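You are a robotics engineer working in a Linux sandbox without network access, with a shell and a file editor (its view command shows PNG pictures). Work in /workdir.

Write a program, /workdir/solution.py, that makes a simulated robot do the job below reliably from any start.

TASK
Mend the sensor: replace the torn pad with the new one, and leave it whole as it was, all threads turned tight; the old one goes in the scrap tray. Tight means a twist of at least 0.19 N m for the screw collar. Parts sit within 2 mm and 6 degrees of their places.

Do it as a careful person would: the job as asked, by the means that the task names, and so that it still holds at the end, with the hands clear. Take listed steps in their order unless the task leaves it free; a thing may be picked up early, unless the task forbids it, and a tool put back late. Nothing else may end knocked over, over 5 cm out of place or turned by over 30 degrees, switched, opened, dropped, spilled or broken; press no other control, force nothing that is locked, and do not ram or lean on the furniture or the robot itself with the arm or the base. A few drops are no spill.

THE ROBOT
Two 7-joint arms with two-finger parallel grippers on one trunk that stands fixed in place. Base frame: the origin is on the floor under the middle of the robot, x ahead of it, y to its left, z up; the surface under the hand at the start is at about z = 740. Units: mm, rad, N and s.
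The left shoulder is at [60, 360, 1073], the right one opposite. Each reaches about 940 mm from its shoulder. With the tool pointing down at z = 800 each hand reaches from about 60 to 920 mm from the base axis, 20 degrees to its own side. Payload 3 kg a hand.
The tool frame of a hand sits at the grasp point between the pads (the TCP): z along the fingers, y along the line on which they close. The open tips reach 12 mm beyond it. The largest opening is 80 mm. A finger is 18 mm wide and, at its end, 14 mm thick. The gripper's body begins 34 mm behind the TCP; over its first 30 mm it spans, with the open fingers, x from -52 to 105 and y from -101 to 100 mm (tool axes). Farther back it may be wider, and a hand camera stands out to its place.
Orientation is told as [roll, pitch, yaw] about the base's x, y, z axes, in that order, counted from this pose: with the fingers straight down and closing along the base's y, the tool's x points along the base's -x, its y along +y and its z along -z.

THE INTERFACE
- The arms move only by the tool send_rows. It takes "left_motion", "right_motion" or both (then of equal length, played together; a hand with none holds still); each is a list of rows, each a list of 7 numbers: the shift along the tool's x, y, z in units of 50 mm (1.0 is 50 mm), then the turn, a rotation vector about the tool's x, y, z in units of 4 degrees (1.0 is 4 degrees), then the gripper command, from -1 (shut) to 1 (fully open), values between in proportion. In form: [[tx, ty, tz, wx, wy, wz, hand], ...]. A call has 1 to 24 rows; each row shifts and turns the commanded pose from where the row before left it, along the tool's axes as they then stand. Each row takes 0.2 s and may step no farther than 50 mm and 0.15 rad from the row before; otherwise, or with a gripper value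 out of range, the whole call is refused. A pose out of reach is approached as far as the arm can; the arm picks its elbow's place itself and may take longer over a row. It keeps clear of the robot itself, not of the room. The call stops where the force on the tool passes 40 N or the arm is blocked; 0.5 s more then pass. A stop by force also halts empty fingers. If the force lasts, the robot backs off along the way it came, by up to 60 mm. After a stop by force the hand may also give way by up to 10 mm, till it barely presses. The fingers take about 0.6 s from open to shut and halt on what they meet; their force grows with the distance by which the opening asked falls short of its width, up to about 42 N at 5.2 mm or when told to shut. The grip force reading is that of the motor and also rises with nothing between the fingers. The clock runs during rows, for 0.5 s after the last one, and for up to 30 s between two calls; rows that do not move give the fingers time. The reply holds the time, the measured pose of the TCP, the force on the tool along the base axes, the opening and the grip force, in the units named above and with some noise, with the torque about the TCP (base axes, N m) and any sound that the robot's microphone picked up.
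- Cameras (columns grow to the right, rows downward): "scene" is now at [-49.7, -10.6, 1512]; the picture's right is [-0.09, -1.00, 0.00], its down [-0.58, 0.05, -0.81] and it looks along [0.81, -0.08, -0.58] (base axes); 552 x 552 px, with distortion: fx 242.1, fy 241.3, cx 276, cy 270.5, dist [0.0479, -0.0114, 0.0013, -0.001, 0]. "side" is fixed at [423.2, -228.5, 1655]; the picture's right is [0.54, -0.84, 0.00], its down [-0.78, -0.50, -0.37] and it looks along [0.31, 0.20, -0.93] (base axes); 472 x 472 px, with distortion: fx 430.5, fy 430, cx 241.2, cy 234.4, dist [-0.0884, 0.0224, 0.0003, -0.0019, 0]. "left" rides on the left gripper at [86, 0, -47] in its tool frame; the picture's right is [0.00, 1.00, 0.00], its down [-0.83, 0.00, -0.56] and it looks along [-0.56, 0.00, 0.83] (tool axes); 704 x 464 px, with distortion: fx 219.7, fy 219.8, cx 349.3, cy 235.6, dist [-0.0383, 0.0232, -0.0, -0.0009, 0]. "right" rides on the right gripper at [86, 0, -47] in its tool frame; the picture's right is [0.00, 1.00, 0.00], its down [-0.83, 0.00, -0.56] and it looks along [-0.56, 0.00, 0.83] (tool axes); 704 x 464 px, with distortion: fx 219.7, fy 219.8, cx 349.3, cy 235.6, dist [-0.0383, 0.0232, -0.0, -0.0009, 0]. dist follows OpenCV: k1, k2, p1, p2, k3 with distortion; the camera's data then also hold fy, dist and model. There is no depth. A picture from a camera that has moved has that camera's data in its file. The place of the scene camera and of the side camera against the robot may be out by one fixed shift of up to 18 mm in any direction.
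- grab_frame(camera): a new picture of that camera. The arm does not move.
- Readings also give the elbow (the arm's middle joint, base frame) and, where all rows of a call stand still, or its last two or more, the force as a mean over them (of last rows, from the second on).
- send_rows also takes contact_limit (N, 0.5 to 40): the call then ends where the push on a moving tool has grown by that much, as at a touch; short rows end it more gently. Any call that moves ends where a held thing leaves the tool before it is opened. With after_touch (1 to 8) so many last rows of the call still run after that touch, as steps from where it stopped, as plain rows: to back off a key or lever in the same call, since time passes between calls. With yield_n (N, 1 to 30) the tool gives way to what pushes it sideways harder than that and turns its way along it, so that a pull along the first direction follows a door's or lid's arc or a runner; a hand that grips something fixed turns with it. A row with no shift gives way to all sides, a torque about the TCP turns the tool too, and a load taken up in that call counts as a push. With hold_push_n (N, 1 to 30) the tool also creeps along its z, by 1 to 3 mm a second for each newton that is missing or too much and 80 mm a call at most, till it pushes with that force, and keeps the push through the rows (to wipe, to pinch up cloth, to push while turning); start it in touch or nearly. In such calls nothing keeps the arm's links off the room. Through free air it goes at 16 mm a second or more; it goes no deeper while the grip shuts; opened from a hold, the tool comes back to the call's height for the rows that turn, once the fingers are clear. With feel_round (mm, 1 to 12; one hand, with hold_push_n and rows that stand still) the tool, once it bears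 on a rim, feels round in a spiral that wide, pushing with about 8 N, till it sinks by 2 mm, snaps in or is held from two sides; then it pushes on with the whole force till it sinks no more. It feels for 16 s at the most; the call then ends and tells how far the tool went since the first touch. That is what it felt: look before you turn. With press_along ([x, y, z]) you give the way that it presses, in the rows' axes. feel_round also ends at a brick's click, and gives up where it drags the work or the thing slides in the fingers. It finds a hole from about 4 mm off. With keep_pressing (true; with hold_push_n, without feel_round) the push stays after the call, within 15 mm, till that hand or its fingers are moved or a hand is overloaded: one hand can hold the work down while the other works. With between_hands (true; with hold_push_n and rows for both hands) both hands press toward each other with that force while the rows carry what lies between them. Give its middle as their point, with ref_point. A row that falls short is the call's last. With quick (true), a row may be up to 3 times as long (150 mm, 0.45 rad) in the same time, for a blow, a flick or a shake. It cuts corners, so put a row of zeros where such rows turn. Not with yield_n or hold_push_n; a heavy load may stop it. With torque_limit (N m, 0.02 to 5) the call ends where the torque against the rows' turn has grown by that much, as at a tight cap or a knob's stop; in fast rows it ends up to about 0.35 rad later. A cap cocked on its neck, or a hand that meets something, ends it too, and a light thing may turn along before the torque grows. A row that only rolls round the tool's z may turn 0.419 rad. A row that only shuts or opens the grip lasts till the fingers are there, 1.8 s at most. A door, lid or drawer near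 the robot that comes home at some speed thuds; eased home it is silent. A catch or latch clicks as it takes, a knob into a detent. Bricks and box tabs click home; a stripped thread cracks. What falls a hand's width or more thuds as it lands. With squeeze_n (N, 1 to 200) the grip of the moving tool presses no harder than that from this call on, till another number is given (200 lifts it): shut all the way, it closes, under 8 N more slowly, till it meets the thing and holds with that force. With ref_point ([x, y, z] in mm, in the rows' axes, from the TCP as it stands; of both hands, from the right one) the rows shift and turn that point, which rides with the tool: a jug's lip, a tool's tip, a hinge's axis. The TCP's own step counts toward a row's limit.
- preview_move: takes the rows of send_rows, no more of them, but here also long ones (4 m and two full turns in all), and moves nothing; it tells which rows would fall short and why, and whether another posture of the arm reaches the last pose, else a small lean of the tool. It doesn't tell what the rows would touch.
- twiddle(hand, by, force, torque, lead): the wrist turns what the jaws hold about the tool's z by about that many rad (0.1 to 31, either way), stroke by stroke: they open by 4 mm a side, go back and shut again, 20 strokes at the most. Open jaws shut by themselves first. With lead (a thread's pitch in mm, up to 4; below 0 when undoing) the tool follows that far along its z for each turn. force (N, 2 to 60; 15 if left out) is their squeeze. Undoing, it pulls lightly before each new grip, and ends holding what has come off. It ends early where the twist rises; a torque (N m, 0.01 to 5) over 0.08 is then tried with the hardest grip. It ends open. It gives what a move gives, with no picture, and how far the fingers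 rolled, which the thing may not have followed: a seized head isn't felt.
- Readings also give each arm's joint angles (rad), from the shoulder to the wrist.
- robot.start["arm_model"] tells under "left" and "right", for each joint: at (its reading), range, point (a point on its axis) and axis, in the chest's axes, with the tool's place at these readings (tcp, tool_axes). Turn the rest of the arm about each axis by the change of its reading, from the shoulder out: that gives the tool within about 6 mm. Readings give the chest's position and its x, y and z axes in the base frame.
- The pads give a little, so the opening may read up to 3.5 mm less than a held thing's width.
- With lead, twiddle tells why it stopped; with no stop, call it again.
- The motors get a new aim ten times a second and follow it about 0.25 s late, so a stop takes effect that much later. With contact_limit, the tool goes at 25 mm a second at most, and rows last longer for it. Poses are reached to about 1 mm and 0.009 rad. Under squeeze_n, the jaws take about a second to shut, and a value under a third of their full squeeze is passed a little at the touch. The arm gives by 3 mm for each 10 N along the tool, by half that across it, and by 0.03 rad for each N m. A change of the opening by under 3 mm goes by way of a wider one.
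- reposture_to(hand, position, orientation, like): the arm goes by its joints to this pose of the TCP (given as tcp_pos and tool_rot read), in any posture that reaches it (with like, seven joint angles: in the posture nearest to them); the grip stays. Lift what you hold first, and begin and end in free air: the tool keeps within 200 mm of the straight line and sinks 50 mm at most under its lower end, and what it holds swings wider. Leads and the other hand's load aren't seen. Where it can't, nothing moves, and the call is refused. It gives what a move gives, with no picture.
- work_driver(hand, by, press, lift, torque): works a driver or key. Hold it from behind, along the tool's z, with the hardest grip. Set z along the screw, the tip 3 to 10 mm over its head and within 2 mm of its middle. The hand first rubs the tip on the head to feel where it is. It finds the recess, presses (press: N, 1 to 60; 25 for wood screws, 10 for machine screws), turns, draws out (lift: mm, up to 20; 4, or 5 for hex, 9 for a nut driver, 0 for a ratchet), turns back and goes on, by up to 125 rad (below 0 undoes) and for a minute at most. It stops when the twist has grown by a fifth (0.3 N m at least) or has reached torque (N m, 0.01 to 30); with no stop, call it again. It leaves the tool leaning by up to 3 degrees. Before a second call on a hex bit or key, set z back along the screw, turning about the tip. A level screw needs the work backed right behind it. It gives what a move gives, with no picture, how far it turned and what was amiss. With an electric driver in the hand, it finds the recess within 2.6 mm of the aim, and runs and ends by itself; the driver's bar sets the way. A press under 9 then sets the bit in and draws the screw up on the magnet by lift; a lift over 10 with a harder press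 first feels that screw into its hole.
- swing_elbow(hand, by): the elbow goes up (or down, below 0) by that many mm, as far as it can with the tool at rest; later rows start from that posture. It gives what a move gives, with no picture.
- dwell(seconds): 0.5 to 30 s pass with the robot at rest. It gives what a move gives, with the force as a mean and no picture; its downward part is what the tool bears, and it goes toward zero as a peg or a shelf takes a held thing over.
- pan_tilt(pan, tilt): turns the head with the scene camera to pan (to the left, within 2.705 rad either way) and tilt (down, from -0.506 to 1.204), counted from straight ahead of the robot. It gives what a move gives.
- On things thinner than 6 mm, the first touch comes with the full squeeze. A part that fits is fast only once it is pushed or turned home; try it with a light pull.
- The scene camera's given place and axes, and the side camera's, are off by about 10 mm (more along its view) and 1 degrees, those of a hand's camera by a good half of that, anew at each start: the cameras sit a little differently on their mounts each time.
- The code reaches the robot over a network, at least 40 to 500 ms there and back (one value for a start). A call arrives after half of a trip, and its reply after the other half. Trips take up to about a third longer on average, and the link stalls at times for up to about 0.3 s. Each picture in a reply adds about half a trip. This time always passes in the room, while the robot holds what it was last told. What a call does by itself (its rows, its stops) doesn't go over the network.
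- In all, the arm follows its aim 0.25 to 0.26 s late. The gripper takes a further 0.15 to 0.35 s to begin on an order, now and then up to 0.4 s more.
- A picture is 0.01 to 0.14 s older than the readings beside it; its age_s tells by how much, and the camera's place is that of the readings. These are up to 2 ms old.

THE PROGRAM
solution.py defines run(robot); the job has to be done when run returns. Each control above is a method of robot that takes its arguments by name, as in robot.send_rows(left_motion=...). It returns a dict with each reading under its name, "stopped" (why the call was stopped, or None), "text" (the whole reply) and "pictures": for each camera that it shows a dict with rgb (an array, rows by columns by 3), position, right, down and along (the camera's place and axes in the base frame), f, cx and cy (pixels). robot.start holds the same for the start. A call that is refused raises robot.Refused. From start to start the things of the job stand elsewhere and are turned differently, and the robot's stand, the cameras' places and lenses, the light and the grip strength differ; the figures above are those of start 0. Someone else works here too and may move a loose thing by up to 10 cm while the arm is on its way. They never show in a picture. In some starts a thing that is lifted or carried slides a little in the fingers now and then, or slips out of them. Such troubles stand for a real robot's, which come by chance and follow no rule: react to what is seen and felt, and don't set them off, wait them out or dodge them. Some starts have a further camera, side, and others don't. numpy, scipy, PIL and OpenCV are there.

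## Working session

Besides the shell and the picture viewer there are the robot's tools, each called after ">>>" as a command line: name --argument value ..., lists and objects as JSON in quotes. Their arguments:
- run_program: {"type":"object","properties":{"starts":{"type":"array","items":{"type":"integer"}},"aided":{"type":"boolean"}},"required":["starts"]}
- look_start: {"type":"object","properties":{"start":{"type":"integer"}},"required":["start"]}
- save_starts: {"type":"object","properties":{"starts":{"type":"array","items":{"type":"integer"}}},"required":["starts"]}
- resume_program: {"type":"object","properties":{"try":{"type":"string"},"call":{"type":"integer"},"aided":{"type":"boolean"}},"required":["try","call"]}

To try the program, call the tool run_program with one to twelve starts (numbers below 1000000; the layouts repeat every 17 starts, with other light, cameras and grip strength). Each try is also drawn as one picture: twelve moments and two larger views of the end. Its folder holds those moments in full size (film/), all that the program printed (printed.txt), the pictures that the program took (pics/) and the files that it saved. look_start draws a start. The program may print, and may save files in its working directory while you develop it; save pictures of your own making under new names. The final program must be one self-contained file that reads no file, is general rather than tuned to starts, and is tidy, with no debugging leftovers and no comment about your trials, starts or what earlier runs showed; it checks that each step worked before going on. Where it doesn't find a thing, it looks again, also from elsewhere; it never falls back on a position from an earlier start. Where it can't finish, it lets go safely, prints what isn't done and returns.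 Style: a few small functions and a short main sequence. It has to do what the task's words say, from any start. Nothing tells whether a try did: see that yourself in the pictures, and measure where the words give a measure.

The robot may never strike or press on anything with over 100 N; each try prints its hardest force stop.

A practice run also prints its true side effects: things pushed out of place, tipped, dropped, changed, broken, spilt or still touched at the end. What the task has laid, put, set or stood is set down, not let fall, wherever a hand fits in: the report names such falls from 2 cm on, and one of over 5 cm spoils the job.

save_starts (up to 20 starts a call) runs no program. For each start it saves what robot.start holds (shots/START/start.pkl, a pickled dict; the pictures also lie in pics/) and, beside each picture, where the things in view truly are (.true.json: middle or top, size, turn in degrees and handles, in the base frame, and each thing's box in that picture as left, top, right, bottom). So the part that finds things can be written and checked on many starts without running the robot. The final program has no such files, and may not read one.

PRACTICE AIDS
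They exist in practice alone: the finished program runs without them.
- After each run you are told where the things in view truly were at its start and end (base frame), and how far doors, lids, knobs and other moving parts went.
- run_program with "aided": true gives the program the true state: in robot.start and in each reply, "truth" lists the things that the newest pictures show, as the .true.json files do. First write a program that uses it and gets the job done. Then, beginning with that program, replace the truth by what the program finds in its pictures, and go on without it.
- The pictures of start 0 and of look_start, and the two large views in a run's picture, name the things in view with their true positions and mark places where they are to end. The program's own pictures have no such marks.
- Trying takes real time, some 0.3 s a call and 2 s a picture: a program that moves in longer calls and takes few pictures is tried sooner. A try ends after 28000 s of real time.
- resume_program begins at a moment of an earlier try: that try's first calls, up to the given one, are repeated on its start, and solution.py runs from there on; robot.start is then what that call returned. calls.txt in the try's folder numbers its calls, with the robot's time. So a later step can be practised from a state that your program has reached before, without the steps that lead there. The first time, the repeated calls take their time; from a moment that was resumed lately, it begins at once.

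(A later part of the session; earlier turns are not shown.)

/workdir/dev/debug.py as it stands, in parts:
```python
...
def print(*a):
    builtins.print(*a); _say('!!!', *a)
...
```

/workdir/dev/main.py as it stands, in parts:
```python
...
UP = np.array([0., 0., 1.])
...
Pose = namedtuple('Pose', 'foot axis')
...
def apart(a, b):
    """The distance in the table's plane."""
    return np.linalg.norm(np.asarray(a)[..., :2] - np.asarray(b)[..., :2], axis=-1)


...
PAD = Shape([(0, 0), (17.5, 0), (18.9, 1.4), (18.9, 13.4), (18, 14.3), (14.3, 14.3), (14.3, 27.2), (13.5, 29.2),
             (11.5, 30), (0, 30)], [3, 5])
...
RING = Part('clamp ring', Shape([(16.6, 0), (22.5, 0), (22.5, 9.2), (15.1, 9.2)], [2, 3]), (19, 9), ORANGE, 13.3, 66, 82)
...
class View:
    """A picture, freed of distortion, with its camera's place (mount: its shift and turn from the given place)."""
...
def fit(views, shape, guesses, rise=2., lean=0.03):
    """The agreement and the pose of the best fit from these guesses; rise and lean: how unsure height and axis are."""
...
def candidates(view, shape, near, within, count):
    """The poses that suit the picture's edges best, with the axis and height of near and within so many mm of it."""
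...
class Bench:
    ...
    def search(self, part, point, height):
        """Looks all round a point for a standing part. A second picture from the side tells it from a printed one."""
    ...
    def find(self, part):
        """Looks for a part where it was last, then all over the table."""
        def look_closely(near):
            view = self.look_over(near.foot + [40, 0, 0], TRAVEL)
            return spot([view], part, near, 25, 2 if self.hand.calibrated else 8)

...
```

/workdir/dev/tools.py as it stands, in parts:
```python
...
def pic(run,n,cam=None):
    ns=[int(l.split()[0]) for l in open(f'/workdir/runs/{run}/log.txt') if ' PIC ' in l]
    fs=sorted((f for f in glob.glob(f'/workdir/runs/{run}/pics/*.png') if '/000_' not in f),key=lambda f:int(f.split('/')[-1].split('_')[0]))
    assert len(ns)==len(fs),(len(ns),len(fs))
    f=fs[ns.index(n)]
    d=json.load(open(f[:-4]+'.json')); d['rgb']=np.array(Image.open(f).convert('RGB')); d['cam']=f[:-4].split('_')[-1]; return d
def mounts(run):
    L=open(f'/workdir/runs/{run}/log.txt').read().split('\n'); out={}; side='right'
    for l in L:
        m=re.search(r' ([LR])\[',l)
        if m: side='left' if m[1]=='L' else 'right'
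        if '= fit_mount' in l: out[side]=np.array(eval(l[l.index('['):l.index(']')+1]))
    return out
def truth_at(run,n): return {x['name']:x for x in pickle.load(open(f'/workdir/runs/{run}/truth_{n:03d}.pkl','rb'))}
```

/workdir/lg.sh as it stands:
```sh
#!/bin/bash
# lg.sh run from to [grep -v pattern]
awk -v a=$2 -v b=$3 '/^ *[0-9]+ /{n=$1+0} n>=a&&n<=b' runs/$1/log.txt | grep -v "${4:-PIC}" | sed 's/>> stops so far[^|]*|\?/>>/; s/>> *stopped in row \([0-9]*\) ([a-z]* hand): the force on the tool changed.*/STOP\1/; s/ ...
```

>>> run_program --starts '[17,18,19,20,21,22,23,24,25,26,27,28]' --aided true

```text
start 17: the program ran to its end; ended at 498 s after 310 calls; force stops 0; side effects: none; picture: runs/016_start17/film.png
truly, at the start (base frame, mm): new pad middle [783.0, -282.0, 755.0], turned 145.0 degrees; clamp ring middle [720.0, -150.0, 810.0], turned -90.0 degrees; screw collar middle [720.0, -150.0, 802.0], turned -90.0 degrees; torn pad middle [720.0, -150.0, 807.0], turned -90.0 degrees; scrap top [698.0, 128.0, 744.0], turned -62.0 degrees; cradle bracket middle [480.0, -210.0, 760.0], turned 91.0 degrees; spares dish middle [592.0, -343.0, 747.0], turned -81.0 degrees; scrap tray middle [698.0, 128.0, 754.0], turned -62.0 degrees
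truly, at the end (base frame, mm): new pad middle [720.0, -150.0, 807.0], turned 144.0 degrees; clamp ring middle [720.0, -150.0, 810.0], turned -90.0 degrees; screw collar middle [720.0, -150.0, 802.0], turned -47.0 degrees; torn pad middle [701.0, 128.0, 759.0], turned -90.0 degrees; scrap top [698.0, 128.0, 744.0], turned -62.0 degrees; spares dish middle [592.0, -343.0, 747.0], turned -81.0 degrees; cradle bracket middle [480.0, -210.0, 760.0], turned 91.0 degrees
Trouble: the screw collar is no longer where it was seen.
The sensor is mended.

start 18: the program ran to its end; ended at 517 s after 292 calls; force stops 0; side effects: none; picture: runs/016_start18/film.png
truly, at the start (base frame, mm): new pad middle [534.0, 44.0, 755.0], turned 128.0 degrees; clamp ring middle [670.0, 50.0, 810.0], turned -90.0 degrees; screw collar middle [670.0, 50.0, 802.0], turned -90.0 degrees; torn pad middle [670.0, 50.0, 807.0], turned -90.0 degrees; scrap top [586.0, 260.0, 744.0], turned -94.0 degrees; spares dish middle [656.0, -140.0, 747.0], turned -90.0 degrees; scrap tray middle [586.0, 260.0, 754.0], turned -94.0 degrees; cradle bracket middle [430.0, -10.0, 760.0], turned 91.0 degrees
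truly, at the end (base frame, mm): new pad middle [670.0, 50.0, 807.0], turned 128.0 degrees; clamp ring middle [670.0, 50.0, 810.0], turned -90.0 degrees; screw collar middle [670.0, 50.0, 802.0], turned -45.0 degrees; torn pad middle [589.0, 259.0, 759.0], turned -90.0 degrees; scrap top [586.0, 260.0, 744.0], turned -94.0 degrees; scrap tray middle [586.0, 260.0, 754.0], turned -94.0 degrees
The sensor is mended.

start 19: the program ran to its end; ended at 517 s after 299 calls; force stops 0; side effects: none; picture: runs/016_start19/film.png
truly, at the start (base frame, mm): new pad middle [832.0, -226.0, 755.0], turned 126.0 degrees; clamp ring middle [770.0, -50.0, 810.0], turned -90.0 degrees; screw collar middle [770.0, -50.0, 802.0], turned -90.0 degrees; torn pad middle [770.0, -50.0, 807.0], turned -90.0 degrees; scrap top [762.0, 180.0, 744.0], turned -65.0 degrees; cradle bracket middle [530.0, -110.0, 760.0], turned 91.0 degrees; scrap tray middle [762.0, 180.0, 754.0], turned -65.0 degrees; spares dish middle [668.0, -251.0, 747.0], turned -75.0 degrees
truly, at the end (base frame, mm): new pad middle [770.0, -50.0, 807.0], turned 81.0 degrees; clamp ring middle [770.0, -51.0, 810.0], turned -90.0 degrees; screw collar middle [770.0, -50.0, 802.0], turned -44.0 degrees; torn pad middle [763.0, 180.0, 759.0], turned -90.0 degrees; scrap top [762.0, 180.0, 744.0], turned -65.0 degrees; spares dish middle [668.0, -251.0, 747.0], turned -75.0 degrees; cradle bracket middle [530.0, -110.0, 760.0], turned 91.0 degrees
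Trouble: the new pad is no longer where it was seen.
The sensor is mended.

start 20: the program ran to its end; ended at 501 s after 296 calls; force stops 0; side effects: none; picture: runs/016_start20/film.png
truly, at the start (base frame, mm): new pad middle [521.0, -44.0, 755.0], turned -67.0 degrees; clamp ring middle [670.0, -50.0, 810.0], turned -90.0 degrees; screw collar middle [670.0, -50.0, 802.0], turned -90.0 degrees; torn pad middle [670.0, -50.0, 807.0], turned -90.0 degrees; scrap top [671.0, 227.0, 744.0], turned -107.0 degrees; spares dish middle [688.0, -260.0, 747.0], turned -92.0 degrees; cradle bracket middle [430.0, -110.0, 760.0], turned 91.0 degrees; scrap tray middle [671.0, 227.0, 754.0], turned -107.0 degrees; touch sensor leaflet middle [899.0, 2.0, 873.0], turned -87.0 degrees
truly, at the end (base frame, mm): new pad middle [669.0, -50.0, 807.0], turned -113.0 degrees; clamp ring middle [669.0, -51.0, 810.0], turned -90.0 degrees; screw collar middle [670.0, -50.0, 802.0], turned -47.0 degrees; torn pad middle [673.0, 226.0, 759.0], turned -90.0 degrees; scrap top [671.0, 227.0, 744.0], turned -107.0 degrees; cradle bracket middle [430.0, -110.0, 760.0], turned 91.0 degrees; scrap tray middle [671.0, 227.0, 754.0], turned -107.0 degrees; spares dish middle [688.0, -260.0, 747.0], turned -92.0 degrees
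Trouble: the new pad is no longer where it was seen.
The sensor is mended.

start 21: the program ran to its end; ended at 484 s after 298 calls; force stops 0; side effects: none; picture: runs/016_start21/film.png
truly, at the start (base frame, mm): new pad middle [558.0, 93.0, 755.0], turned -40.0 degrees; clamp ring middle [670.0, 50.0, 810.0], turned -90.0 degrees; screw collar middle [670.0, 50.0, 802.0], turned -90.0 degrees; torn pad middle [670.0, 50.0, 807.0], turned -90.0 degrees; scrap top [575.0, 292.0, 744.0], turned -124.0 degrees; cradle bracket middle [430.0, -10.0, 760.0], turned 91.0 degrees; scrap tray middle [575.0, 292.0, 754.0], turned -124.0 degrees; spares dish middle [704.0, -110.0, 747.0], turned -89.0 degrees; touch sensor leaflet middle [860.0, 172.0, 873.0], turned -92.0 degrees
truly, at the end (base frame, mm): new pad middle [670.0, 49.0, 807.0], turned -40.0 degrees; clamp ring middle [671.0, 49.0, 810.0], turned -91.0 degrees; screw collar middle [670.0, 50.0, 802.0], turned -46.0 degrees; torn pad middle [577.0, 290.0, 759.0], turned -90.0 degrees; scrap top [575.0, 292.0, 744.0], turned -124.0 degrees; scrap tray middle [575.0, 292.0, 754.0], turned -124.0 degrees
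The sensor is mended.

start 22: the program ran to its end; ended at 460 s after 276 calls; force stops 0; side effects: none; picture: runs/016_start22/film.png
truly, at the start (base frame, mm): new pad middle [571.0, -419.0, 755.0], turned -170.0 degrees; clamp ring middle [720.0, -150.0, 810.0], turned -90.0 degrees; screw collar middle [720.0, -150.0, 802.0], turned -90.0 degrees; torn pad middle [720.0, -150.0, 807.0], turned -90.0 degrees; scrap top [622.0, -36.0, 744.0], turned -117.0 degrees; cradle bracket middle [480.0, -210.0, 760.0], turned 91.0 degrees; spares dish middle [669.0, -284.0, 747.0], turned -99.0 degrees; scrap tray middle [622.0, -36.0, 754.0], turned -117.0 degrees
truly, at the end (base frame, mm): new pad middle [720.0, -150.0, 807.0], turned -170.0 degrees; clamp ring middle [719.0, -150.0, 810.0], turned -131.0 degrees; screw collar middle [720.0, -150.0, 802.0], turned -46.0 degrees; torn pad middle [622.0, -36.0, 759.0], turned -91.0 degrees; scrap top [622.0, -36.0, 744.0], turned -117.0 degrees; cradle bracket middle [480.0, -210.0, 760.0], turned 91.0 degrees; spares dish middle [669.0, -284.0, 747.0], turned -99.0 degrees
Trouble: the clamp ring is no longer where it was seen.
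The sensor is mended.

start 23: the program ran to its end; ended at 475 s after 296 calls; force stops 0; side effects: none; picture: runs/016_start23/film.png
truly, at the start (base frame, mm): new pad middle [791.0, -60.0, 755.0], turned -16.0 degrees; clamp ring middle [720.0, 0.0, 810.0], turned -90.0 degrees; screw collar middle [720.0, 0.0, 802.0], turned -90.0 degrees; torn pad middle [720.0, 0.0, 807.0], turned -90.0 degrees; scrap top [655.0, 165.0, 744.0], turned -104.0 degrees; scrap tray middle [655.0, 165.0, 754.0], turned -104.0 degrees; spares dish middle [615.0, -193.0, 747.0], turned -70.0 degrees; cradle bracket middle [480.0, -60.0, 760.0], turned 91.0 degrees
truly, at the end (base frame, mm): new pad middle [720.0, -1.0, 807.0], turned -106.0 degrees; clamp ring middle [720.0, -1.0, 810.0], turned -91.0 degrees; screw collar middle [720.0, 0.0, 802.0], turned -45.0 degrees; torn pad middle [659.0, 166.0, 759.0], turned -89.0 degrees; scrap top [655.0, 165.0, 744.0], turned -104.0 degrees; spares dish middle [615.0, -193.0, 747.0], turned -70.0 degrees
The sensor is mended.

start 24: the program ran to its end; ended at 549 s after 288 calls; force stops 0; side effects: none; picture: runs/016_start24/film.png
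truly, at the start (base frame, mm): new pad middle [774.0, -51.0, 755.0], turned -140.0 degrees; clamp ring middle [670.0, 50.0, 810.0], turned -90.0 degrees; screw collar middle [670.0, 50.0, 802.0], turned -90.0 degrees; torn pad middle [670.0, 50.0, 807.0], turned -90.0 degrees; scrap top [649.0, 228.0, 744.0], turned -64.0 degrees; spares dish middle [590.0, -100.0, 747.0], turned -105.0 degrees; scrap tray middle [649.0, 228.0, 754.0], turned -64.0 degrees; cradle bracket middle [430.0, -10.0, 760.0], turned 91.0 degrees
truly, at the end (base frame, mm): new pad middle [670.0, 50.0, 807.0], turned -110.0 degrees; clamp ring middle [670.0, 49.0, 810.0], turned -88.0 degrees; screw collar middle [670.0, 50.0, 802.0], turned -63.0 degrees; torn pad middle [652.0, 230.0, 759.0], turned -81.0 degrees; scrap top [649.0, 228.0, 744.0], turned -64.0 degrees; scrap tray middle [649.0, 228.0, 754.0], turned -64.0 degrees
The sensor is mended.

start 25: the program ran to its end; ended at 463 s after 299 calls; force stops 0; side effects: none; picture: runs/016_start25/film.png
truly, at the start (base frame, mm): new pad middle [722.0, -274.0, 755.0], turned 48.0 degrees; clamp ring middle [670.0, -150.0, 810.0], turned -90.0 degrees; screw collar middle [670.0, -150.0, 802.0], turned -90.0 degrees; torn pad middle [670.0, -150.0, 807.0], turned -90.0 degrees; scrap top [653.0, 50.0, 744.0], turned -98.0 degrees; scrap tray middle [653.0, 50.0, 754.0], turned -98.0 degrees; spares dish middle [607.0, -313.0, 747.0], turned -90.0 degrees; cradle bracket middle [430.0, -210.0, 760.0], turned 92.0 degrees; touch sensor leaflet middle [893.0, -43.0, 873.0], turned -91.0 degrees
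truly, at the end (base frame, mm): new pad middle [670.0, -150.0, 807.0], turned 18.0 degrees; clamp ring middle [669.0, -150.0, 810.0], turned -43.0 degrees; screw collar middle [670.0, -150.0, 802.0], turned -45.0 degrees; torn pad middle [654.0, 50.0, 759.0], turned -90.0 degrees; scrap top [653.0, 50.0, 744.0], turned -98.0 degrees; cradle bracket middle [430.0, -210.0, 760.0], turned 92.0 degrees; spares dish middle [607.0, -313.0, 747.0], turned -90.0 degrees
Trouble: the right arm was stopped on its way.
Trouble: the clamp ring is no longer where it was seen.
Trouble: the right arm was stopped on its way.
The sensor is mended.

start 26: the program ran to its end; ended at 436 s after 259 calls; force stops 0; side effects: none; picture: runs/016_start26/film.png
truly, at the start (base frame, mm): new pad middle [548.0, -194.0, 755.0], turned -25.0 degrees; clamp ring middle [670.0, -100.0, 810.0], turned -90.0 degrees; screw collar middle [670.0, -100.0, 802.0], turned -90.0 degrees; torn pad middle [670.0, -100.0, 807.0], turned -90.0 degrees; scrap top [651.0, 51.0, 744.0], turned -94.0 degrees; spares dish middle [654.0, -335.0, 747.0], turned -73.0 degrees; scrap tray middle [651.0, 51.0, 754.0], turned -94.0 degrees; cradle bracket middle [430.0, -160.0, 760.0], turned 91.0 degrees; touch sensor leaflet middle [882.0, -44.0, 873.0], turned -91.0 degrees
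truly, at the end (base frame, mm): new pad middle [670.0, -100.0, 807.0], turned -24.0 degrees; clamp ring middle [669.0, -100.0, 810.0], turned -90.0 degrees; screw collar middle [670.0, -100.0, 802.0], turned -45.0 degrees; torn pad middle [652.0, 49.0, 759.0], turned -90.0 degrees; scrap top [651.0, 51.0, 744.0], turned -94.0 degrees; spares dish middle [654.0, -335.0, 747.0], turned -73.0 degrees; cradle bracket middle [430.0, -160.0, 760.0], turned 91.0 degrees
The sensor is mended.

start 27: the program ran to its end; ended at 477 s after 305 calls; force stops 0; side effects: none; picture: runs/016_start27/film.png
truly, at the start (base frame, mm): new pad middle [740.0, -239.0, 755.0], turned 176.0 degrees; clamp ring middle [670.0, -150.0, 810.0], turned -90.0 degrees; screw collar middle [670.0, -150.0, 802.0], turned -90.0 degrees; torn pad middle [670.0, -150.0, 807.0], turned -90.0 degrees; scrap top [743.0, 48.0, 744.0], turned -77.0 degrees; spares dish middle [594.0, -321.0, 747.0], turned -111.0 degrees; cradle bracket middle [430.0, -210.0, 760.0], turned 92.0 degrees; scrap tray middle [743.0, 48.0, 754.0], turned -77.0 degrees
truly, at the end (base frame, mm): new pad middle [669.0, -150.0, 807.0], turned 177.0 degrees; clamp ring middle [670.0, -149.0, 810.0], turned -90.0 degrees; screw collar middle [670.0, -150.0, 802.0], turned -95.0 degrees; torn pad middle [746.0, 47.0, 759.0], turned -90.0 degrees; scrap top [743.0, 48.0, 744.0], turned -77.0 degrees; spares dish middle [594.0, -321.0, 747.0], turned -111.0 degrees; cradle bracket middle [430.0, -210.0, 760.0], turned 92.0 degrees
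Trouble: the screw collar is not rightly between the fingers.
The sensor is mended.

start 28: the program ran to its end; ended at 415 s after 258 calls; force stops 0; side effects: none; picture: runs/016_start28/film.png
truly, at the start (base frame, mm): new pad middle [540.0, -173.0, 755.0], turned 154.0 degrees; clamp ring middle [670.0, -150.0, 810.0], turned -90.0 degrees; screw collar middle [670.0, -150.0, 802.0], turned -90.0 degrees; torn pad middle [670.0, -150.0, 807.0], turned -90.0 degrees; scrap top [661.0, 24.0, 744.0], turned -71.0 degrees; spares dish middle [608.0, -361.0, 747.0], turned -110.0 degrees; cradle bracket middle [430.0, -210.0, 760.0], turned 91.0 degrees; scrap tray middle [661.0, 24.0, 754.0], turned -71.0 degrees
truly, at the end (base frame, mm): new pad middle [670.0, -150.0, 807.0], turned 154.0 degrees; clamp ring middle [670.0, -150.0, 810.0], turned -91.0 degrees; screw collar middle [670.0, -150.0, 802.0], turned -44.0 degrees; torn pad middle [660.0, 25.0, 759.0], turned -90.0 degrees; scrap top [661.0, 24.0, 744.0], turned -71.0 degrees; spares dish middle [608.0, -361.0, 747.0], turned -110.0 degrees; cradle bracket middle [430.0, -210.0, 760.0], turned 91.0 degrees
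The sensor is mended.
```

```bash
cd /workdir; for r in runs/016_*; do echo $r $(grep '= lower' $r/log.txt | awk '{print $3}'); done; grep -h -A1 'put_on [RL]' runs/016_*/log.txt | cut -c1-330 | head -40
```

```text
runs/016_start17 -0.1 -0.4 0.0 1.6 0.8 -0.6 4.5
runs/016_start18 -0.3 0.0 0.6 1.5 0.2 0.2 4.2
runs/016_start19 0.3 0.6 -0.0 1.3 1.6 0.1 4.9
runs/016_start20 0.1 0.2 0.5 1.9 0.4 0.1 4.6
runs/016_start21 -0.4 -0.3 0.3 2.2 -0.2 -0.4 28.8 4.1
runs/016_start22 -0.2 -0.1 0.6 4.8 -0.2 4.9
runs/016_start23 -0.5 0.4 1.1 1.9 -0.0 -0.4 4.8
runs/016_start24 1.3 -0.4 0.1 1.6 0.2 -0.7 28.3
runs/016_start25 -0.1 -0.3 0.5 1.1 -0.3 4.5
runs/016_start26 -0.0 -0.5 0.1 0.6 -0.2 4.4
runs/016_start27 0.0 -0.2 0.1 1.6 -0.2 -0.4 4.4
runs/016_start28 -0.1 -0.1 -0.5 0.9 -0.2 10.8
243 382s put_on R[672.1, 46.7, 816.2] r[0.2, -0.6, 89.8] F[-1.0, 1.0, -0.0] T-0.04 w57.8 >> the right tool went since the first touch: [0.7, -3.3, -17.9] | stopped in row 2 (right hand): it sank and bears again, or is held from two sides; the commanded pose is now the measured one
        * new pad[670, 49, 807]t0 clamp ring[671, 49, 810]t0 screw collar[672, 47, 813]t1
--
156 261s put_on R[721.8, -149.8, 811.1] r[0.4, 1.6, 0.4] F[-2.0, -1.0, 5.0] T-0.02 w36.6 >> the right tool went since the first touch: [-0.7, 0.3, -0.3]
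        * new pad[720, -150, 807]t0
--
242 449s put_on R[669.5, 49.8, 810.2] r[-0.1, 0.0, 90.6] F[2.0, 2.0, 3.0] T0.02 w57.0 >> the right tool went since the first touch: [-0.4, -0.1, -0.2]
        * new pad[670, 50, 807]t0 clamp ring[670, 49, 810]t0 screw collar[670, 50, 807]t0
--
212 328s put_on R[670.0, -149.8, 810.7] r[-0.1, 0.2, 90.2] F[0.0, -1.0, 1.0] T0.0 w57.6 >> the right tool went since the first touch: [-0.1, -1.0, -6.2] | stopped in row 2 (right hand): it sank and bears again, or is held from two sides; the commanded pose is now the measured one
        * screw collar[670, -150, 807]t0
```

```bash
cd /workdir && for s in 17 19 20 22 25 27; do echo == $s; grep -B5 -A1 '!!! Trouble' runs/016_start$s/log.txt | grep -v PIC | sed 's/, /,/g' | cut -c1-200; done
```

```text
== 17
228 358s put_on>pick>grasp>go R[598.1,-164.2,860.5] r[0.3,0.1,-0.2] F[1.0,-0.0,-0.0] T0.01 w78.6 
229 359s put_on>pick>grasp>go R[596.3,-162.6,794.6] r[0.3,0.1,-0.2] F[-0.0,-0.0,-0.0] T0.02 w78.6 
        * screw collar[629,-87,756]t0
     = fit 0.15 [598.1,-163.6,739.5] tilt 0.2
!!! Trouble: the screw collar is no longer where it was seen.
231 361s let_go R[596.4,-162.6,794.8] r[0.3,0.1,-0.2] F[1.0,1.0,-0.0] T0.02 w78.6 
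== 19
     = fit 0.65 [649.0,-50.6,743.3] tilt 0.4
     = fit 0.55 [637.4,-49.1,742.6] tilt 0.7
     = fit 0.53 [632.9,-52.0,743.5] tilt 0.4
     = spot new pad None
!!! Trouble: the new pad is no longer where it was seen.
167 289s let_go R[659.8,-44.7,858.4] r[0.1,-0.2,0.1] F[-0.0,-1.0,-0.0] T0.02 w52.9 
== 20
     = fit 0.55 [561.7,-150.6,740.3] tilt 0.8
     = fit 0.54 [561.7,-156.2,740.4] tilt 1.1
     = fit 0.57 [551.7,-152.1,740.4] tilt 0.5
     = fit 0.55 [553.4,-146.6,740.8] tilt 1.0
     = spot new pad None
!!! Trouble: the new pad is no longer where it was seen.
168 282s let_go R[575.6,-148.7,859.8] r[0.0,0.1,0.2] F[-0.0,0.0,0.0] T0.02 w52.9 
== 22
166 276s put_on>pick>grasp>go R[533.6,-317.7,859.2] r[-0.2,-0.3,0.1] F[0.0,1.0,1.0] T-0.03 w67.3 
167 278s put_on>pick>grasp>go R[532.3,-319.8,771.5] r[-0.3,-0.1,0.1] F[-1.0,0.0,0.0] T0.02 w67.3 
        * clamp ring[465,-280,744]t0
     = fit -0.01 [532.7,-319.0,739.0] tilt 0.1
!!! Trouble: the clamp ring is no longer where it was seen.
169 279s let_go R[532.3,-319.7,771.4] r[-0.3,-0.1,0.1] F[-0.0,-1.0,-0.0] T0.01 w67.3 
== 25
        * clamp ring[670,-149,811]t0
 89 153s set_aside>pick>lift>pull>feel R[670.9,-148.9,839.2] r[0.1,0.1,0.0] F[0.0,-1.0,-0.0] T-0.02 w44.4 
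        * clamp ring[670,-149,831]t0
 90 155s set_aside>pick>lift>go R[670.7,-149.2,859.4] r[0.1,0.1,0.0] F[-0.0,-0.0,0.0] T0.0 w14.4 >> stopped in row 4 (right hand): the held thing left the tool; the commanded pose is now the measured 
        * clamp ring[670,-149,810]t0
!!! Trouble: the right arm was stopped on its way.
 91 156s let_go R[670.7,-149.2,859.4] r[0.1,0.1,0.0] F[0.0,0.0,0.0] T0.01 w0.0 
--
     = fit 0.57 [670.9,-148.2,808.7] tilt 0.2
102 171s set_aside>pick>grasp>feel R[671.5,-148.1,826.9] r[-0.2,0.1,45.0] F[-0.0,-0.0,0.0] T0.02 w66.8 
     = fit 0.52 [670.9,-148.0,808.6] tilt 1.0
!!! Trouble: the clamp ring is no longer where it was seen.
104 172s let_go R[671.4,-148.1,826.9] r[-0.2,0.1,45.0] F[0.0,-0.0,-1.0] T-0.01 w66.8 
--
        * new pad[722,-273,755]t0
174 263s put_on>pick>lift>pull>feel R[723.6,-272.9,768.5] r[0.1,-0.1,15.0] F[0.0,-0.0,-1.0] T0.01 w36.5 
        * new pad[723,-273,764]t0
175 265s put_on>pick>lift>go R[722.4,-273.0,860.3] r[0.2,-0.1,15.0] F[0.0,-0.0,0.0] T-0.01 w7.9 >> stopped in row 7 (right hand): the held thing left the tool; the commanded pose is now the measured o
        * new pad[725,-271,755]t0
!!! Trouble: the right arm was stopped on its way.
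176 266s let_go R[722.4,-273.0,860.4] r[0.1,-0.1,15.0] F[1.0,-1.0,-0.0] T0.0 w0.0 
== 27
232 348s put_on>pick>grasp>feel R[541.1,-150.4,759.3] r[0.0,-0.2,-0.1] F[0.0,-0.0,0.0] T0.0 w78.2 
233 350s put_on>pick>grasp>close_on>jaws R[541.0,-150.4,759.2] r[0.0,-0.2,-0.1] F[-1.0,0.0,-0.0] T-0.01 w57.8 
        * screw collar[541,-150,756]t0
234 354s put_on>pick>lift>pull>feel R[540.7,-150.6,793.1] r[0.0,-0.2,0.0] F[0.0,-1.0,0.0] T0.0 w0.0 >> stopped in row 16 (right hand): the held thing left the tool; the commanded pose is now the measu
        * screw collar[542,-147,756]t0
!!! Trouble: the screw collar is not rightly between the fingers.
235 355s let_go R[540.8,-150.6,793.1] r[0.0,-0.2,0.0] F[1.0,-1.0,0.0] T-0.02 w0.0 
```

```bash
cd /workdir && ./lg.sh 016_start21 234 250 | cut -c1-150; ./lg.sh 016_start24 234 244 | cut -c1-150; ./lg.sh 016_start25 91 110 | cut -c1-150
```

```text
234 362s put_on>pick>lift>pull>feel R[543.9,-5.9,793.5] r[0.1,-0.1,0.2] F[0,0,-2] T-0.02 w57.8 
   * screw collar[544,-6,790]t0
235 364s put_on>pick>lift>go R[543.3,-6.1,860.5] r[0.1,-0.1,0.2] F[0,1,-1] T-0.02 w57.8 
   * screw collar[544,-6,858]t0
     = fit 0.82 [543.5,-6.2,840.8] tilt 0.3
     = fit 0.82 [543.5,-6.2,840.8] tilt 0.3
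     = look_at_hold [-0.2,-0.2,19.7] [-0.2,-0.2]
237 368s put_on>lower>go R[669.6,49,859.1] r[-0.1,-0.2,89.8] F[0,-0,-0] T0.01 w57.8 
   * screw collar[670,50,856]t0
238 369s put_on>lower>go R[669.1,50.1,851] r[-0.1,-0.3,89.7] F[0,0,-1] T-0.01 w57.8 
   * screw collar[669,51,848]t0
     = fit 0.87 [668.1,50.4,831.6] tilt 0.2
     = fit 0.87 [668.1,50.4,831.6] tilt 0.2
     = look_at_hold [-0.2,1,19.4] [-0.1,-0.2]
240 371s put_on>lower>go R[669.4,48.5,844.1] r[-0.1,-0.2,89.7] F[0,0,-0] T0.02 w57.8 
   * screw collar[670,49,842]t0
241 373s put_on>lower>feel R[671,50.1,839.2] r[-0.1,-0.2,89.7] F[0,1,-1] T0.02 w57.8 
   * screw collar[671,51,837]t0
242 375s put_on>lower>feel R[671.2,50.1,834.1] r[-0.1,-0.2,89.7] F[-0,0,0] T0.04 w57.8 STOP7
   * new pad[670,50,807]t0 screw collar[671,51,831]t0
     = lower 28.8
243 382s put_on R[672.1,46.7,816.2] r[0.2,-0.6,89.8] F[-1,1,-0] T-0.04 w57.8 >> the right tool went since the first touch: [0.7,-3.3,-17.9] | stopped 
   * new pad[670,49,807]t0 clamp ring[671,49,810]t0 screw collar[672,47,813]t1
244 383s put_on>lower>go R[670.6,47.9,851.1] r[0.2,-0.7,89.9] F[-0,0,0] T0.02 w57.8 
   * screw collar[671,49,848]t1
     = fit 0.87 [669.8,48.5,831.3] tilt 0.7
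     = fit 0.87 [669.8,48.4,831.3] tilt 0.7
     = look_at_hold [-0.3,0.7,19.8] [-0.1,-0.2]
246 385s put_on>lower>go R[670.1,49.4,844.4] r[0.2,-0.7,89.8] F[-1,0,-1] T-0.03 w57.8 
   * screw collar[670,50,842]t1
247 387s put_on>lower>feel R[669.4,49.9,838.6] r[0.2,-0.7,89.8] F[0,0,-1] T-0.03 w57.8 
   * screw collar[669,51,836]t1
248 389s put_on>lower>feel R[670.7,49.2,832.9] r[0.2,-0.7,89.8] F[-0,0,-1] T0.02 w57.8 
   * screw collar[671,50,830]t1
249 391s put_on>lower>feel R[670,50,824.4] r[0.2,-0.7,89.8] F[-0,-0,0] T-0.01 w57.8 
   * screw collar[670,51,822]t1
250 393s put_on>lower>feel R[668.8,48.4,816.7] r[0.2,-0.7,89.8] F[-0,-1,-1] T0.0 w57.8 
   * screw collar[669,49,814]t1
234 417s put_on>pick>lift>go R[545.4,50,860.3] r[-0.1,0.1,-0.1] F[-1,1,-1] T0.02 w57.0 
   * screw collar[545,50,857]t0
     = fit 0.86 [545.5,49.6,839.7] tilt 0.1
     = fit 0.86 [545.5,49.6,839.7] tilt 0.1
     = look_at_hold [-0.2,-0.4,20.6] [0.2,-0.1]
236 421s put_on>lower>go R[668.6,49,859.7] r[-0.4,0.2,89.7] F[-0,0,0] T-0.01 w57.0 
   * screw collar[668,49,856]t0
237 423s put_on>lower>go R[669.4,50.1,852.4] r[-0.4,0.2,90.2] F[-0,-0,-0] T0.02 w57.0 
   * screw collar[670,50,849]t0
     = fit 0.89 [669.8,49.3,832.3] tilt 0.2
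     = fit 0.89 [669.8,49.3,832.3] tilt 0.2
     = look_at_hold [0.8,-0.3,20.1] [0.2,-0.2]
239 425s put_on>lower>go R[669.7,49.9,845.2] r[-0.4,0.2,90.2] F[0,0,-1] T0.0 w57.0 
   * screw collar[670,50,842]t0
240 427s put_on>lower>feel R[669.8,50.4,839.7] r[-0.4,0.2,90.2] F[0,0,-1] T0.0 w57.0 
   * screw collar[670,51,836]t0
241 430s put_on>lower>feel R[669.8,50.3,834.3] r[-0.3,0.3,90.2] F[0,1,1] T-0.01 w57.0 STOP7
   * new pad[669,50,808]t2 clamp ring[669,49,811]t2 screw collar[670,51,831]t0
     = lower 28.3
242 449s put_on R[669.5,49.8,810.2] r[-0.1,0,90.6] F[2,2,3] T0.02 w57.0 >> the right tool went since the first touch: [-0.4,-0.1,-0.2]
   * new pad[670,50,807]t0 clamp ring[670,49,810]t0 screw collar[670,50,807]t0
243 453s put_on>tighten>roll R[670,49.8,809.6] r[0,-0.2,-69.3] F[1,0,3] T-0.06 w56.9 
   * screw collar[670,50,806]t0
244 455s put_on>tighten>grip_collar>jaws R[670,49.8,809.5] r[-0.1,-0.2,-69.3] F[-0,-1,-1] T0.01 w73.8 
 91 156s let_go R[670.7,-149.2,859.4] r[0.1,0.1,0] F[0,0,0] T0.01 w0.0 
 92 158s let_go>jaws R[670.7,-149.3,859.5] r[0.1,0.1,0] F[0,-0,1] T-0.02 w59.7 
 93 159s let_go R[670.8,-149.3,859.5] r[0.1,0.1,0] F[-1,-1,-1] T-0.03 w59.7 
 94 161s find_free_place>go R[508.2,-149.7,1000.3] r[0.1,0.1,0] F[-0,0,1] T0.01 w59.7 
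     = find_free_place [518.5,-41.5,739.8]
 96 163s pick>find>go R[687.1,-149.6,858.6] r[0.1,0.1,0] F[-0,0,-1] T-0.02 w59.7 
     = fit 0.68 [671.5,-148.8,808.8] tilt 0.3
     = spot clamp ring [671.5,-148.8,808.8] tilt 0.3
 98 165s pick>grasp>jaws R[687.1,-149.6,858.7] r[0.1,0.1,0] F[-0,-1,1] T-0.01 w66.8 
 99 167s pick>grasp>go R[671.4,-148.8,860.3] r[-0.2,0.1,45] F[-1,-0,-0] T0.0 w66.8 
100 168s pick>grasp>go R[670.8,-148.6,840.2] r[-0.2,0.1,45] F[-2,1,0] T0.0 w66.8 
     = fit 0.57 [670.9,-148.2,808.7] tilt 0.2
102 171s pick>grasp>feel R[671.5,-148.1,826.9] r[-0.2,0.1,45] F[-0,-0,0] T0.02 w66.8 
     = fit 0.52 [670.9,-148,808.6] tilt 1.0
!!! Trouble: the clamp ring is no longer where it was seen.
104 172s let_go R[671.4,-148.1,826.9] r[-0.2,0.1,45] F[0,-0,-1] T-0.01 w66.8 
105 173s let_go>jaws R[671.4,-148.1,826.9] r[-0.2,0.1,45] F[-0,0,0] T0.02 w79.7 
106 174s let_go R[671.4,-148.3,860] r[-0.2,0.1,45] F[-1,0,-0] T-0.01 w79.7 
107 177s find_free_place>go R[508.4,-149.5,999] r[0,0,0.1] F[0,0,0] T0.0 w79.7 
     = find_free_place [520.5,-41.5,739.8]
109 179s pick>find>go R[687.1,-148.6,860.4] r[0,0,0.2] F[1,-1,-0] T0.03 w79.7 
     = fit 0.81 [670,-148.8,807.3] tilt 1.3
     = spot clamp ring [670,-148.8,807.3] tilt 1.3
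```

```bash
cd /workdir && ./lg.sh 016_start19 160 174 | cut -c1-150; ./lg.sh 016_start20 161 167 | cut -c1-150; grep -h 'find_free_place \[' runs/016_start19/log.txt runs/016_start20/log.txt
```

```text
160 278s put_on>hand_on>use>park>go L[429.8,415,1060.2] r[0.3,-0.3,-0.1] F[-0,-0,-0] T0.0 w52.8 
161 282s put_on>hand_on>find>search>go R[726.2,-109.9,961.7] r[0.1,-0.2,0.1] F[-0,0,0] T-0.03 w52.9 
163 284s put_on>hand_on>find>search>go R[726.3,-190.2,961.1] r[0.1,-0.2,0.1] F[-0,0,-0] T0.0 w52.9 
     = fit 0.75 [665.3,55.3,741.8] tilt 0.2
     = fit 0.70 [643.1,-44.1,742.8] tilt 0.4
     = fit 0.85 [765.8,182.6,742.3] tilt 1.5
     = fit 0.68 [829.9,-226.5,740.6] tilt 0.7
     = spot new pad [643.1,-44.1,742.8] tilt 0.4
165 287s put_on>hand_on>find>go R[659.8,-44.6,858.4] r[0.1,-0.2,0.1] F[0,0,0] T0.04 w52.9 
     = fit 0.65 [649,-50.6,743.3] tilt 0.4
     = fit 0.55 [637.4,-49.1,742.6] tilt 0.7
     = fit 0.53 [632.9,-52,743.5] tilt 0.4
     = spot new pad None
!!! Trouble: the new pad is no longer where it was seen.
167 289s let_go R[659.8,-44.7,858.4] r[0.1,-0.2,0.1] F[-0,-1,-0] T0.02 w52.9 
168 290s let_go>jaws R[659.8,-44.7,858.4] r[0.1,-0.2,0.1] F[-0,-0,-1] T-0.01 w69.1 
169 291s let_go R[659.1,-43.8,860.1] r[0.1,-0.2,0.1] F[1,1,-1] T0.02 w69.1 
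170 293s put_on>hand_on>find>search>go R[724.6,-111.5,959.4] r[0.1,-0.2,0.1] F[-1,0,0] T0.01 w69.1 
172 295s put_on>hand_on>find>search>go R[726.1,-188.4,959.1] r[0.1,-0.2,0] F[0,0,0] T0.01 w69.1 
     = fit 0.74 [665.4,56.2,741.1] tilt 0.0
     = fit 0.71 [643.2,-44.1,743.6] tilt 0.4
     = fit 0.85 [765.9,183,742.2] tilt 1.2
     = fit 0.72 [830,-226.6,740.1] tilt 0.9
     = spot new pad [830,-226.6,740.1] tilt 0.9
174 299s put_on>hand_on>find>go R[846.5,-226.3,860.5] r[0.1,-0.2,0.1] F[-1,1,-0] T0.0 w69.1 
161 273s put_on>hand_on>use>park>go L[428.5,414.9,1057.4] r[0.3,0.1,0] F[-0,-0,-0] T0.0 w52.9 
162 276s put_on>hand_on>find>search>go R[626.7,-110.6,959.7] r[0,0.1,0.2] F[0,-1,0] T-0.03 w52.9 
164 278s put_on>hand_on>find>search>go R[626.6,-190.9,959] r[0,0.1,0.1] F[-1,-0,0] T-0.02 w52.9 
     = fit 0.76 [559.4,-149.1,740.4] tilt 0.8
     = fit 0.80 [562.4,44,738.8] tilt 0.8
     = fit 0.77 [673.8,227.8,743.1] tilt 1.1
     = fit 0.74 [521.4,-44.2,740.4] tilt 1.4
     = spot new pad [559.4,-149.1,740.4] tilt 0.8
166 280s put_on>hand_on>find>go R[575.5,-148.7,859.8] r[0,0.1,0.2] F[1,-0,0] T-0.01 w52.9 
     = fit 0.57 [564.9,-146.8,740.4] tilt 1.1
     = fit 0.55 [561.7,-150.6,740.3] tilt 0.8
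     = fit 0.54 [561.7,-156.2,740.4] tilt 1.1
     = fit 0.57 [551.7,-152.1,740.4] tilt 0.5
     = fit 0.55 [553.4,-146.6,740.8] tilt 1.0
     = spot new pad None
!!! Trouble: the new pad is no longer where it was seen.
     = find_free_place [641.7, -49.9, 739.8]
     = find_free_place [663.7, 62.1, 739.8]
     = find_free_place [563.7, 26.1, 739.8]
     = find_free_place [555.8, -147.0, 739.8]
     = find_free_place [559.8, 49.0, 739.8]
     = find_free_place [455.8, 25.0, 739.8]
```

```bash
cd /workdir && python3 - <<'E'
import re,glob
for f in sorted(glob.glob('runs/01[56]_*/log.txt')):
    out=[]
    for l in open(f):
        m=re.search(r'= look_at_hold \[(.*?)\] \[(.*?)\]',l)
        if m:
            p=eval(m[1]);a=eval(m[2])
            if abs(p[0])>1.6 or abs(p[1])>1.3 or max(map(abs,a))>2.5 or not(12.4<p[2]<14.4 or 17.6<p[2]<21.2): out.append(f'{n}:{p}{a}')
        m=re.match(r' *(\d+) ',l)
        if m:n=m[1]
    print(f[5:-8],' '.join(out).replace(', ',','))
E
```

```text
015_start0 150:(0.2,0.0,17.4)(1.0,-0.3)
015_start1 139:(1.9,0.8,17.5)(1.1,0.2) 166:(1.3,0.8,17.2)(1.3,-0.4)
015_start10 118:(0.4,0.1,17.4)(1.7,-0.2) 145:(1.4,0.5,17.3)(-2.4,-1.7) 178:(-3.1,0.2,19.9)(8.9,-0.0) 181:(-2.3,0.4,19.7)(7.7,-0.0) 186:(-1.9,-0.1,19.6)(7.7,0.0)
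015_start12 115:(0.7,0.3,17.5)(1.2,-0.0) 118:(0.1,0.4,17.3)(2.6,-0.0) 145:(1.3,0.4,16.6)(0.6,-0.1) 149:(1.5,0.6,16.6)(1.6,-0.4) 178:(0.7,-0.7,20.2)(-6.2,1.6) 181:(2.3,-0.4,19.8)(-6.4,1.7) 186:(2.5,-0.6,19.9)(-6.6,1.8) 191:(2.0,-0.2,20.3)(-6.7,2.0) 196:(1.7,-0.2,20.6)(-6.8,2.3)
015_start16 69:(-3.1,-0.2,17.8)(0.8,0.3) 120:(0.5,0.5,17.0)(1.2,0.2) 147:(-1.3,0.6,17.6)(-2.6,-0.9) 151:(0.6,0.8,16.5)(-3.2,-0.8)
015_start2 133:(-2.7,-0.3,21.1)(0.1,-0.2) 136:(-2.8,-0.4,21.2)(0.4,-0.3) 183:(-0.1,-0.4,17.5)(0.4,0.1) 236:(-0.0,-0.6,18.2)(2.7,0.2)
015_start3 118:(1.1,0.3,17.5)(1.3,-0.5) 121:(0.5,-0.1,17.7)(2.6,-0.4) 153:(1.6,0.1,17.6)(0.9,-0.2)
015_start4 147:(-0.1,-0.3,17.4)(1.1,-0.4) 150:(0.0,-0.3,17.5)(1.2,-0.3)
015_start5 121:(1.2,-0.0,17.4)(1.9,-0.0) 153:(0.5,0.4,19.3)(2.6,-0.6)
015_start7 
015_start8 70:(-0.4,-0.4,17.5)(-0.5,-0.1) 73:(-0.6,0.6,17.6)(-0.5,-0.1) 116:(1.3,0.5,17.4)(1.3,0.5) 121:(1.2,0.1,17.5)(0.9,0.4) 178:(-0.5,0.2,12.3)(0.2,-0.1)
015_start9 118:(0.5,-0.0,16.8)(1.9,-0.3)
016_start17 150:(0.9,-0.4,17.5)(0.9,0.1) 154:(1.0,-0.3,17.2)(2.6,0.1)
016_start18 152:(1.1,0.7,16.7)(0.9,-0.8)
016_start19 68:(0.2,0.4,17.2)(-1.7,0.2) 71:(1.0,-0.1,17.3)(-1.4,0.2) 146:(-2.2,-0.3,18.7)(-0.4,0.2) 188:(-1.2,0.3,20.1)(2.7,0.3) 191:(0.4,0.2,19.6)(3.0,0.5) 214:(-0.5,0.3,12.4)(0.6,0.1)
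016_start20 151:(0.2,-0.9,17.3)(2.5,0.0) 215:(0.2,-0.8,12.4)(0.4,0.2)
016_start21 153:(1.0,0.4,17.6)(2.2,-0.5)
016_start22 222:(1.7,-0.6,20.0)(-0.2,-0.3)
016_start23 72:(0.3,-0.4,17.4)(-0.3,-0.3) 124:(0.5,-0.1,17.7)(2.6,0.4) 155:(1.7,-0.0,16.6)(1.7,-0.2) 184:(1.9,-0.5,21.1)(-6.4,0.2) 187:(1.0,-0.2,21.1)(-5.5,-0.0) 240:(2.0,-0.4,20.0)(0.2,-0.5)
016_start24 70:(3.2,0.1,19.8)(-12.4,-0.5) 73:(-1.1,-0.5,24.2)(2.0,-0.4) 94:(0.5,-0.6,16.3)(0.3,-0.0) 97:(0.6,-0.1,16.0)(0.2,-0.1)
016_start25 68:(0.0,-0.6,17.5)(-1.2,-0.2) 71:(-0.5,0.8,17.6)(-1.0,-0.1) 121:(-1.7,0.7,13.2)(0.4,-0.0) 124:(-1.9,0.3,13.3)(0.3,0.0)
016_start26 69:(0.2,0.2,17.5)(0.8,-0.0)
016_start27 72:(0.2,0.2,17.6)(0.4,-0.3) 153:(0.8,0.5,17.1)(2.2,0.2) 182:(-3.5,-0.1,21.9)(8.1,0.1) 185:(-2.8,-0.2,21.9)(7.7,-0.0)
016_start28 
```

```bash
cd /workdir && ./lg.sh 016_start27 177 192 | grep -v 'go R' | cut -c1-130; ./lg.sh 016_start23 178 192 | grep -v 'go R'| cut -c1-130; ./lg.sh 016_start24 68 75 | cut -c1-130;  ./lg.sh 015_start12 175 183 | grep -v 'go R'| cut -c1-130
```

```text
     = fit 0.85 [739.8,-239.2,740.5] tilt 1.1
178 272s put_on>pick>grasp>feel R[740.2,-239,761.2] r[0,6.7,-0.2] F[0,1,0] T-0.02 w59.5 
179 274s put_on>pick>grasp>close_on>jaws R[740.1,-238.9,761.4] r[0.1,7.1,-0.1] F[0,-0,-1] T0.02 w36.3 
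180 276s put_on>pick>lift>pull>feel R[740.1,-239.3,769.9] r[0.1,7.1,-0.1] F[-1,-0,-0] T-0.01 w36.3 
   * new pad[740,-239,764]t0
   * new pad[740,-238,853]t0
     = fit 0.69 [740.6,-238.6,837.3] tilt 1.0
     = fit 0.69 [740.5,-238.5,837.3] tilt 0.9
     = look_at_hold [-3.5,-0.1,21.9] [8.1,0.1]
   * new pad[668,-151,854]t1
   * new pad[670,-150,828]t1
   * new pad[670,-150,829]t1
     = fit 0.72 [669.7,-149.6,812.8] tilt 0.2
     = fit 0.72 [669.6,-149.7,812.9] tilt 0.7
     = look_at_hold [-2.8,-0.2,21.9] [7.7,-0]
   * new pad[670,-151,821]t1
187 285s put_on>lower>feel R[670.5,-150.7,820.8] r[-0.1,7.8,0.2] F[-1,0,0] T-0.03 w36.3 
   * new pad[670,-151,815]t1
188 287s put_on>lower>feel R[670.1,-149.1,815.4] r[-0.2,7.8,0.2] F[0,-2,-0] T-0.04 w36.3 
   * new pad[670,-149,809]t1
189 288s put_on>lower>feel R[669.8,-149.2,813.6] r[-0.1,7.8,0.2] F[0,-0,1] T0.01 w36.3 STOP3
   * new pad[670,-149,807]t0
     = lower -0.2
190 289s put_on>release>jaws R[669.8,-149.2,813.6] r[-0.1,7.8,0.2] F[0,-0,2] T0.03 w52.4 
178 280s put_on>pick>grasp>feel R[790.1,-62.5,768.9] r[0.1,-7,89.7] F[-1,1,0] T0.03 w59.8 
     = fit 0.72 [791.8,-60.8,740.9] tilt 0.9
180 282s put_on>pick>grasp>feel R[792.8,-60.8,760.8] r[0.1,-7,89.7] F[0,-0,-1] T-0.01 w59.8 
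181 284s put_on>pick>grasp>close_on>jaws R[792.8,-60.8,760.9] r[0.1,-7,89.7] F[0,-0,1] T0.02 w36.3 
   * new pad[793,-60,755]t0
182 285s put_on>pick>lift>pull>feel R[791.9,-60.5,769.5] r[0.1,-7,89.7] F[-0,-1,-1] T-0.01 w36.3 
   * new pad[792,-60,764]t0
   * new pad[791,-59,856]t0
     = fit 0.58 [791.3,-58.9,840.6] tilt 0.6
     = fit 0.56 [790.9,-57.2,841] tilt 0.6
     = look_at_hold [1.9,-0.5,21.1] [-6.4,0.2]
   * new pad[722,-2,852]t1
   * new pad[719,1,830]t1
     = fit 0.64 [720.3,0.6,814.5] tilt 0.3
     = fit 0.64 [720.5,0.6,814.5] tilt 1.1
     = look_at_hold [1,-0.2,21.1] [-5.5,-0]
   * new pad[719,-1,820]t1
189 296s put_on>lower>feel R[719.8,0.4,821.2] r[-0.2,-5.6,-0.5] F[0,-0,-0] T-0.02 w36.3 
   * new pad[720,0,815]t1
190 298s put_on>lower>feel R[719.6,0,813.6] r[-0.2,-5.6,-0.5] F[0,0,-1] T-0.02 w36.3 
   * new pad[720,0,808]t1
191 300s put_on>lower>feel R[720.4,0.6,813.2] r[-0.2,-5.6,-0.5] F[-1,-0,0] T0.0 w36.3 STOP4
   * new pad[721,0,807]t1
     = lower -0.0
192 301s put_on>release>jaws R[720.4,0.6,813.2] r[-0.2,-5.6,-0.5] F[0,-0,0] T-0.02 w52.3 
   * new pad[720,0,807]t0
 68 135s pick>lift>pull>feel R[668.7,48.4,849.8] r[-0.3,0,90] F[0,-0,-0] T-0.01 w57.5 
   * screw collar[669,50,841]t0
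 69 137s pick>lift>go R[668.4,48.4,859.4] r[-0.3,0,90] F[-1,-0,-1] T0.02 w57.5 
   * screw collar[669,50,851]t0
     = fit 0.24 [668.6,48.6,841.8] tilt 0.6
     = fit 0.54 [668.4,45.2,839.6] tilt 12.5
     = look_at_hold [3.2,0.1,19.8] [-12.4,-0.5]
 71 141s lower>go R[544.7,49.8,859.6] r[-0.6,-12.2,0.4] F[0,0,-0] T-0.01 w56.9 
   * screw collar[548,50,851]t12
 72 143s lower>go R[543.3,51.1,778] r[-0.6,-12.2,-0.1] F[0,-0,-1] T0.03 w56.9 
   * screw collar[546,51,770]t12
     = fit 0.56 [543.9,50.6,758.1] tilt 0.5
     = fit 0.80 [549.5,50.3,754.6] tilt 14.2
     = look_at_hold [-1.1,-0.5,24.2] [2,-0.4]
 74 146s lower>go R[543.3,49.7,775.6] r[-0.2,1.9,0] F[1,1,-1] T0.01 w56.9 
   * screw collar[544,50,767]t2
 75 148s lower>feel R[543.2,49.3,769.1] r[-0.2,1.9,0] F[1,-0,0] T0.01 w56.9 
   * screw collar[544,49,760]t2
175 331s put_on>pick>grasp>close_on>jaws R[746,-62.4,760.1] r[-0.1,0.2,60] F[-0,-0,-1] T-0.03 w36.7 
   * new pad[746,-63,755]t0
176 333s put_on>pick>lift>pull>feel R[746.3,-62.4,768.5] r[-0.1,0.2,60] F[-1,0,0] T0.01 w36.7 
   * new pad[746,-63,763]t0
   * new pad[746,-64,854]t0
     = fit 0.67 [747.5,-62.4,839] tilt 2.6
     = fit 0.74 [746.6,-65,839.2] tilt 6.6
     = look_at_hold [0.7,-0.7,20.2] [-6.2,1.6]
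   * new pad[719,51,855]t7
   * new pad[719,51,828]t7
     = fit 0.64 [718.5,50.8,812.9] tilt 0.4
     = fit 0.67 [721.3,51.3,812.9] tilt 8.0
     = look_at_hold [2.3,-0.4,19.8] [-6.4,1.7]
   * new pad[721,50,821]t7
183 346s put_on>lower>feel R[720.2,49.7,818.4] r[2,-6.2,0.2] F[-1,1,-1] T0.0 w36.7 
   * new pad[720,50,814]t7
```

```bash
cd /workdir && cat > dev/t8.py <<'E'
import sys; sys.path.insert(0,'dev')
from tools import *
from main import *
import time
for run in sorted(glob.glob('runs/016_*')):
    run=run[5:]
    L=open(f'runs/{run}/log.txt').read().split('\n')
    m=mounts(run)['right']
    ns=[int(l.split()[0]) for l in L if ' PIC put_on>pick' in l]
    out=[]
    for i,l in enumerate(L):
        if ' PIC put_on>pick' in l and ('grasp' in l or 'look_closely' in l):
            n=int(l.split()[0]); 
            f=[x for x in L[i+1:i+4] if '= fit' in x]
            T=truth_at(run,n)
            if not f or 'clamp ring' not in T: continue
            p=np.array(eval(f[0][f[0].index('['):f[0].index(']')+1]))
            if apart(p,T['clamp ring']['centre'])>4 or p[2]>750: continue
            v=View(pic(run,n),m)
            a=fit([v],RING.shape,[Pose(p,UP)],0.5); b=fit([v],RING.shape,[Pose(p+9.2*UP,-UP)],0.5)
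            out.append(f'{a[0]:.2f}/{b[0]:.2f}')
    print(run,out)
t=time.time(); candidates(v,PAD,Pose(p,UP),500,8); print(time.time()-t)
t=time.time(); fit([v,v],PAD,[Pose(p,UP)]); print(time.time()-t)
E
python3 dev/t8.py
```

```text
016_start17 ['0.99/0.98', '0.97/0.92', '0.96/0.92']
016_start18 ['0.99/0.98', '0.97/0.93', '0.96/0.90']
016_start19 ['0.99/0.99', '0.96/0.92', '0.96/0.92']
016_start20 ['0.99/0.97', '0.97/0.91', '0.96/0.92']
016_start21 ['0.99/0.98', '0.97/0.92', '0.96/0.92']
016_start22 ['0.99/0.98', '0.99/0.98', '0.97/0.93', '0.98/0.92']
016_start23 ['0.99/0.98', '0.98/0.93', '0.97/0.92']
016_start24 ['0.99/0.98', '0.97/0.92', '0.96/0.91']
016_start25 ['0.99/0.98', '0.97/0.93', '0.97/0.93']
016_start26 ['0.99/0.98', '0.97/0.93', '0.97/0.92']
016_start27 ['0.99/0.98', '0.97/0.94', '0.97/0.92']
016_start28 ['0.99/0.98', '0.97/0.93', '0.96/0.91']
0.8896963596343994
0.024787425994873047
```

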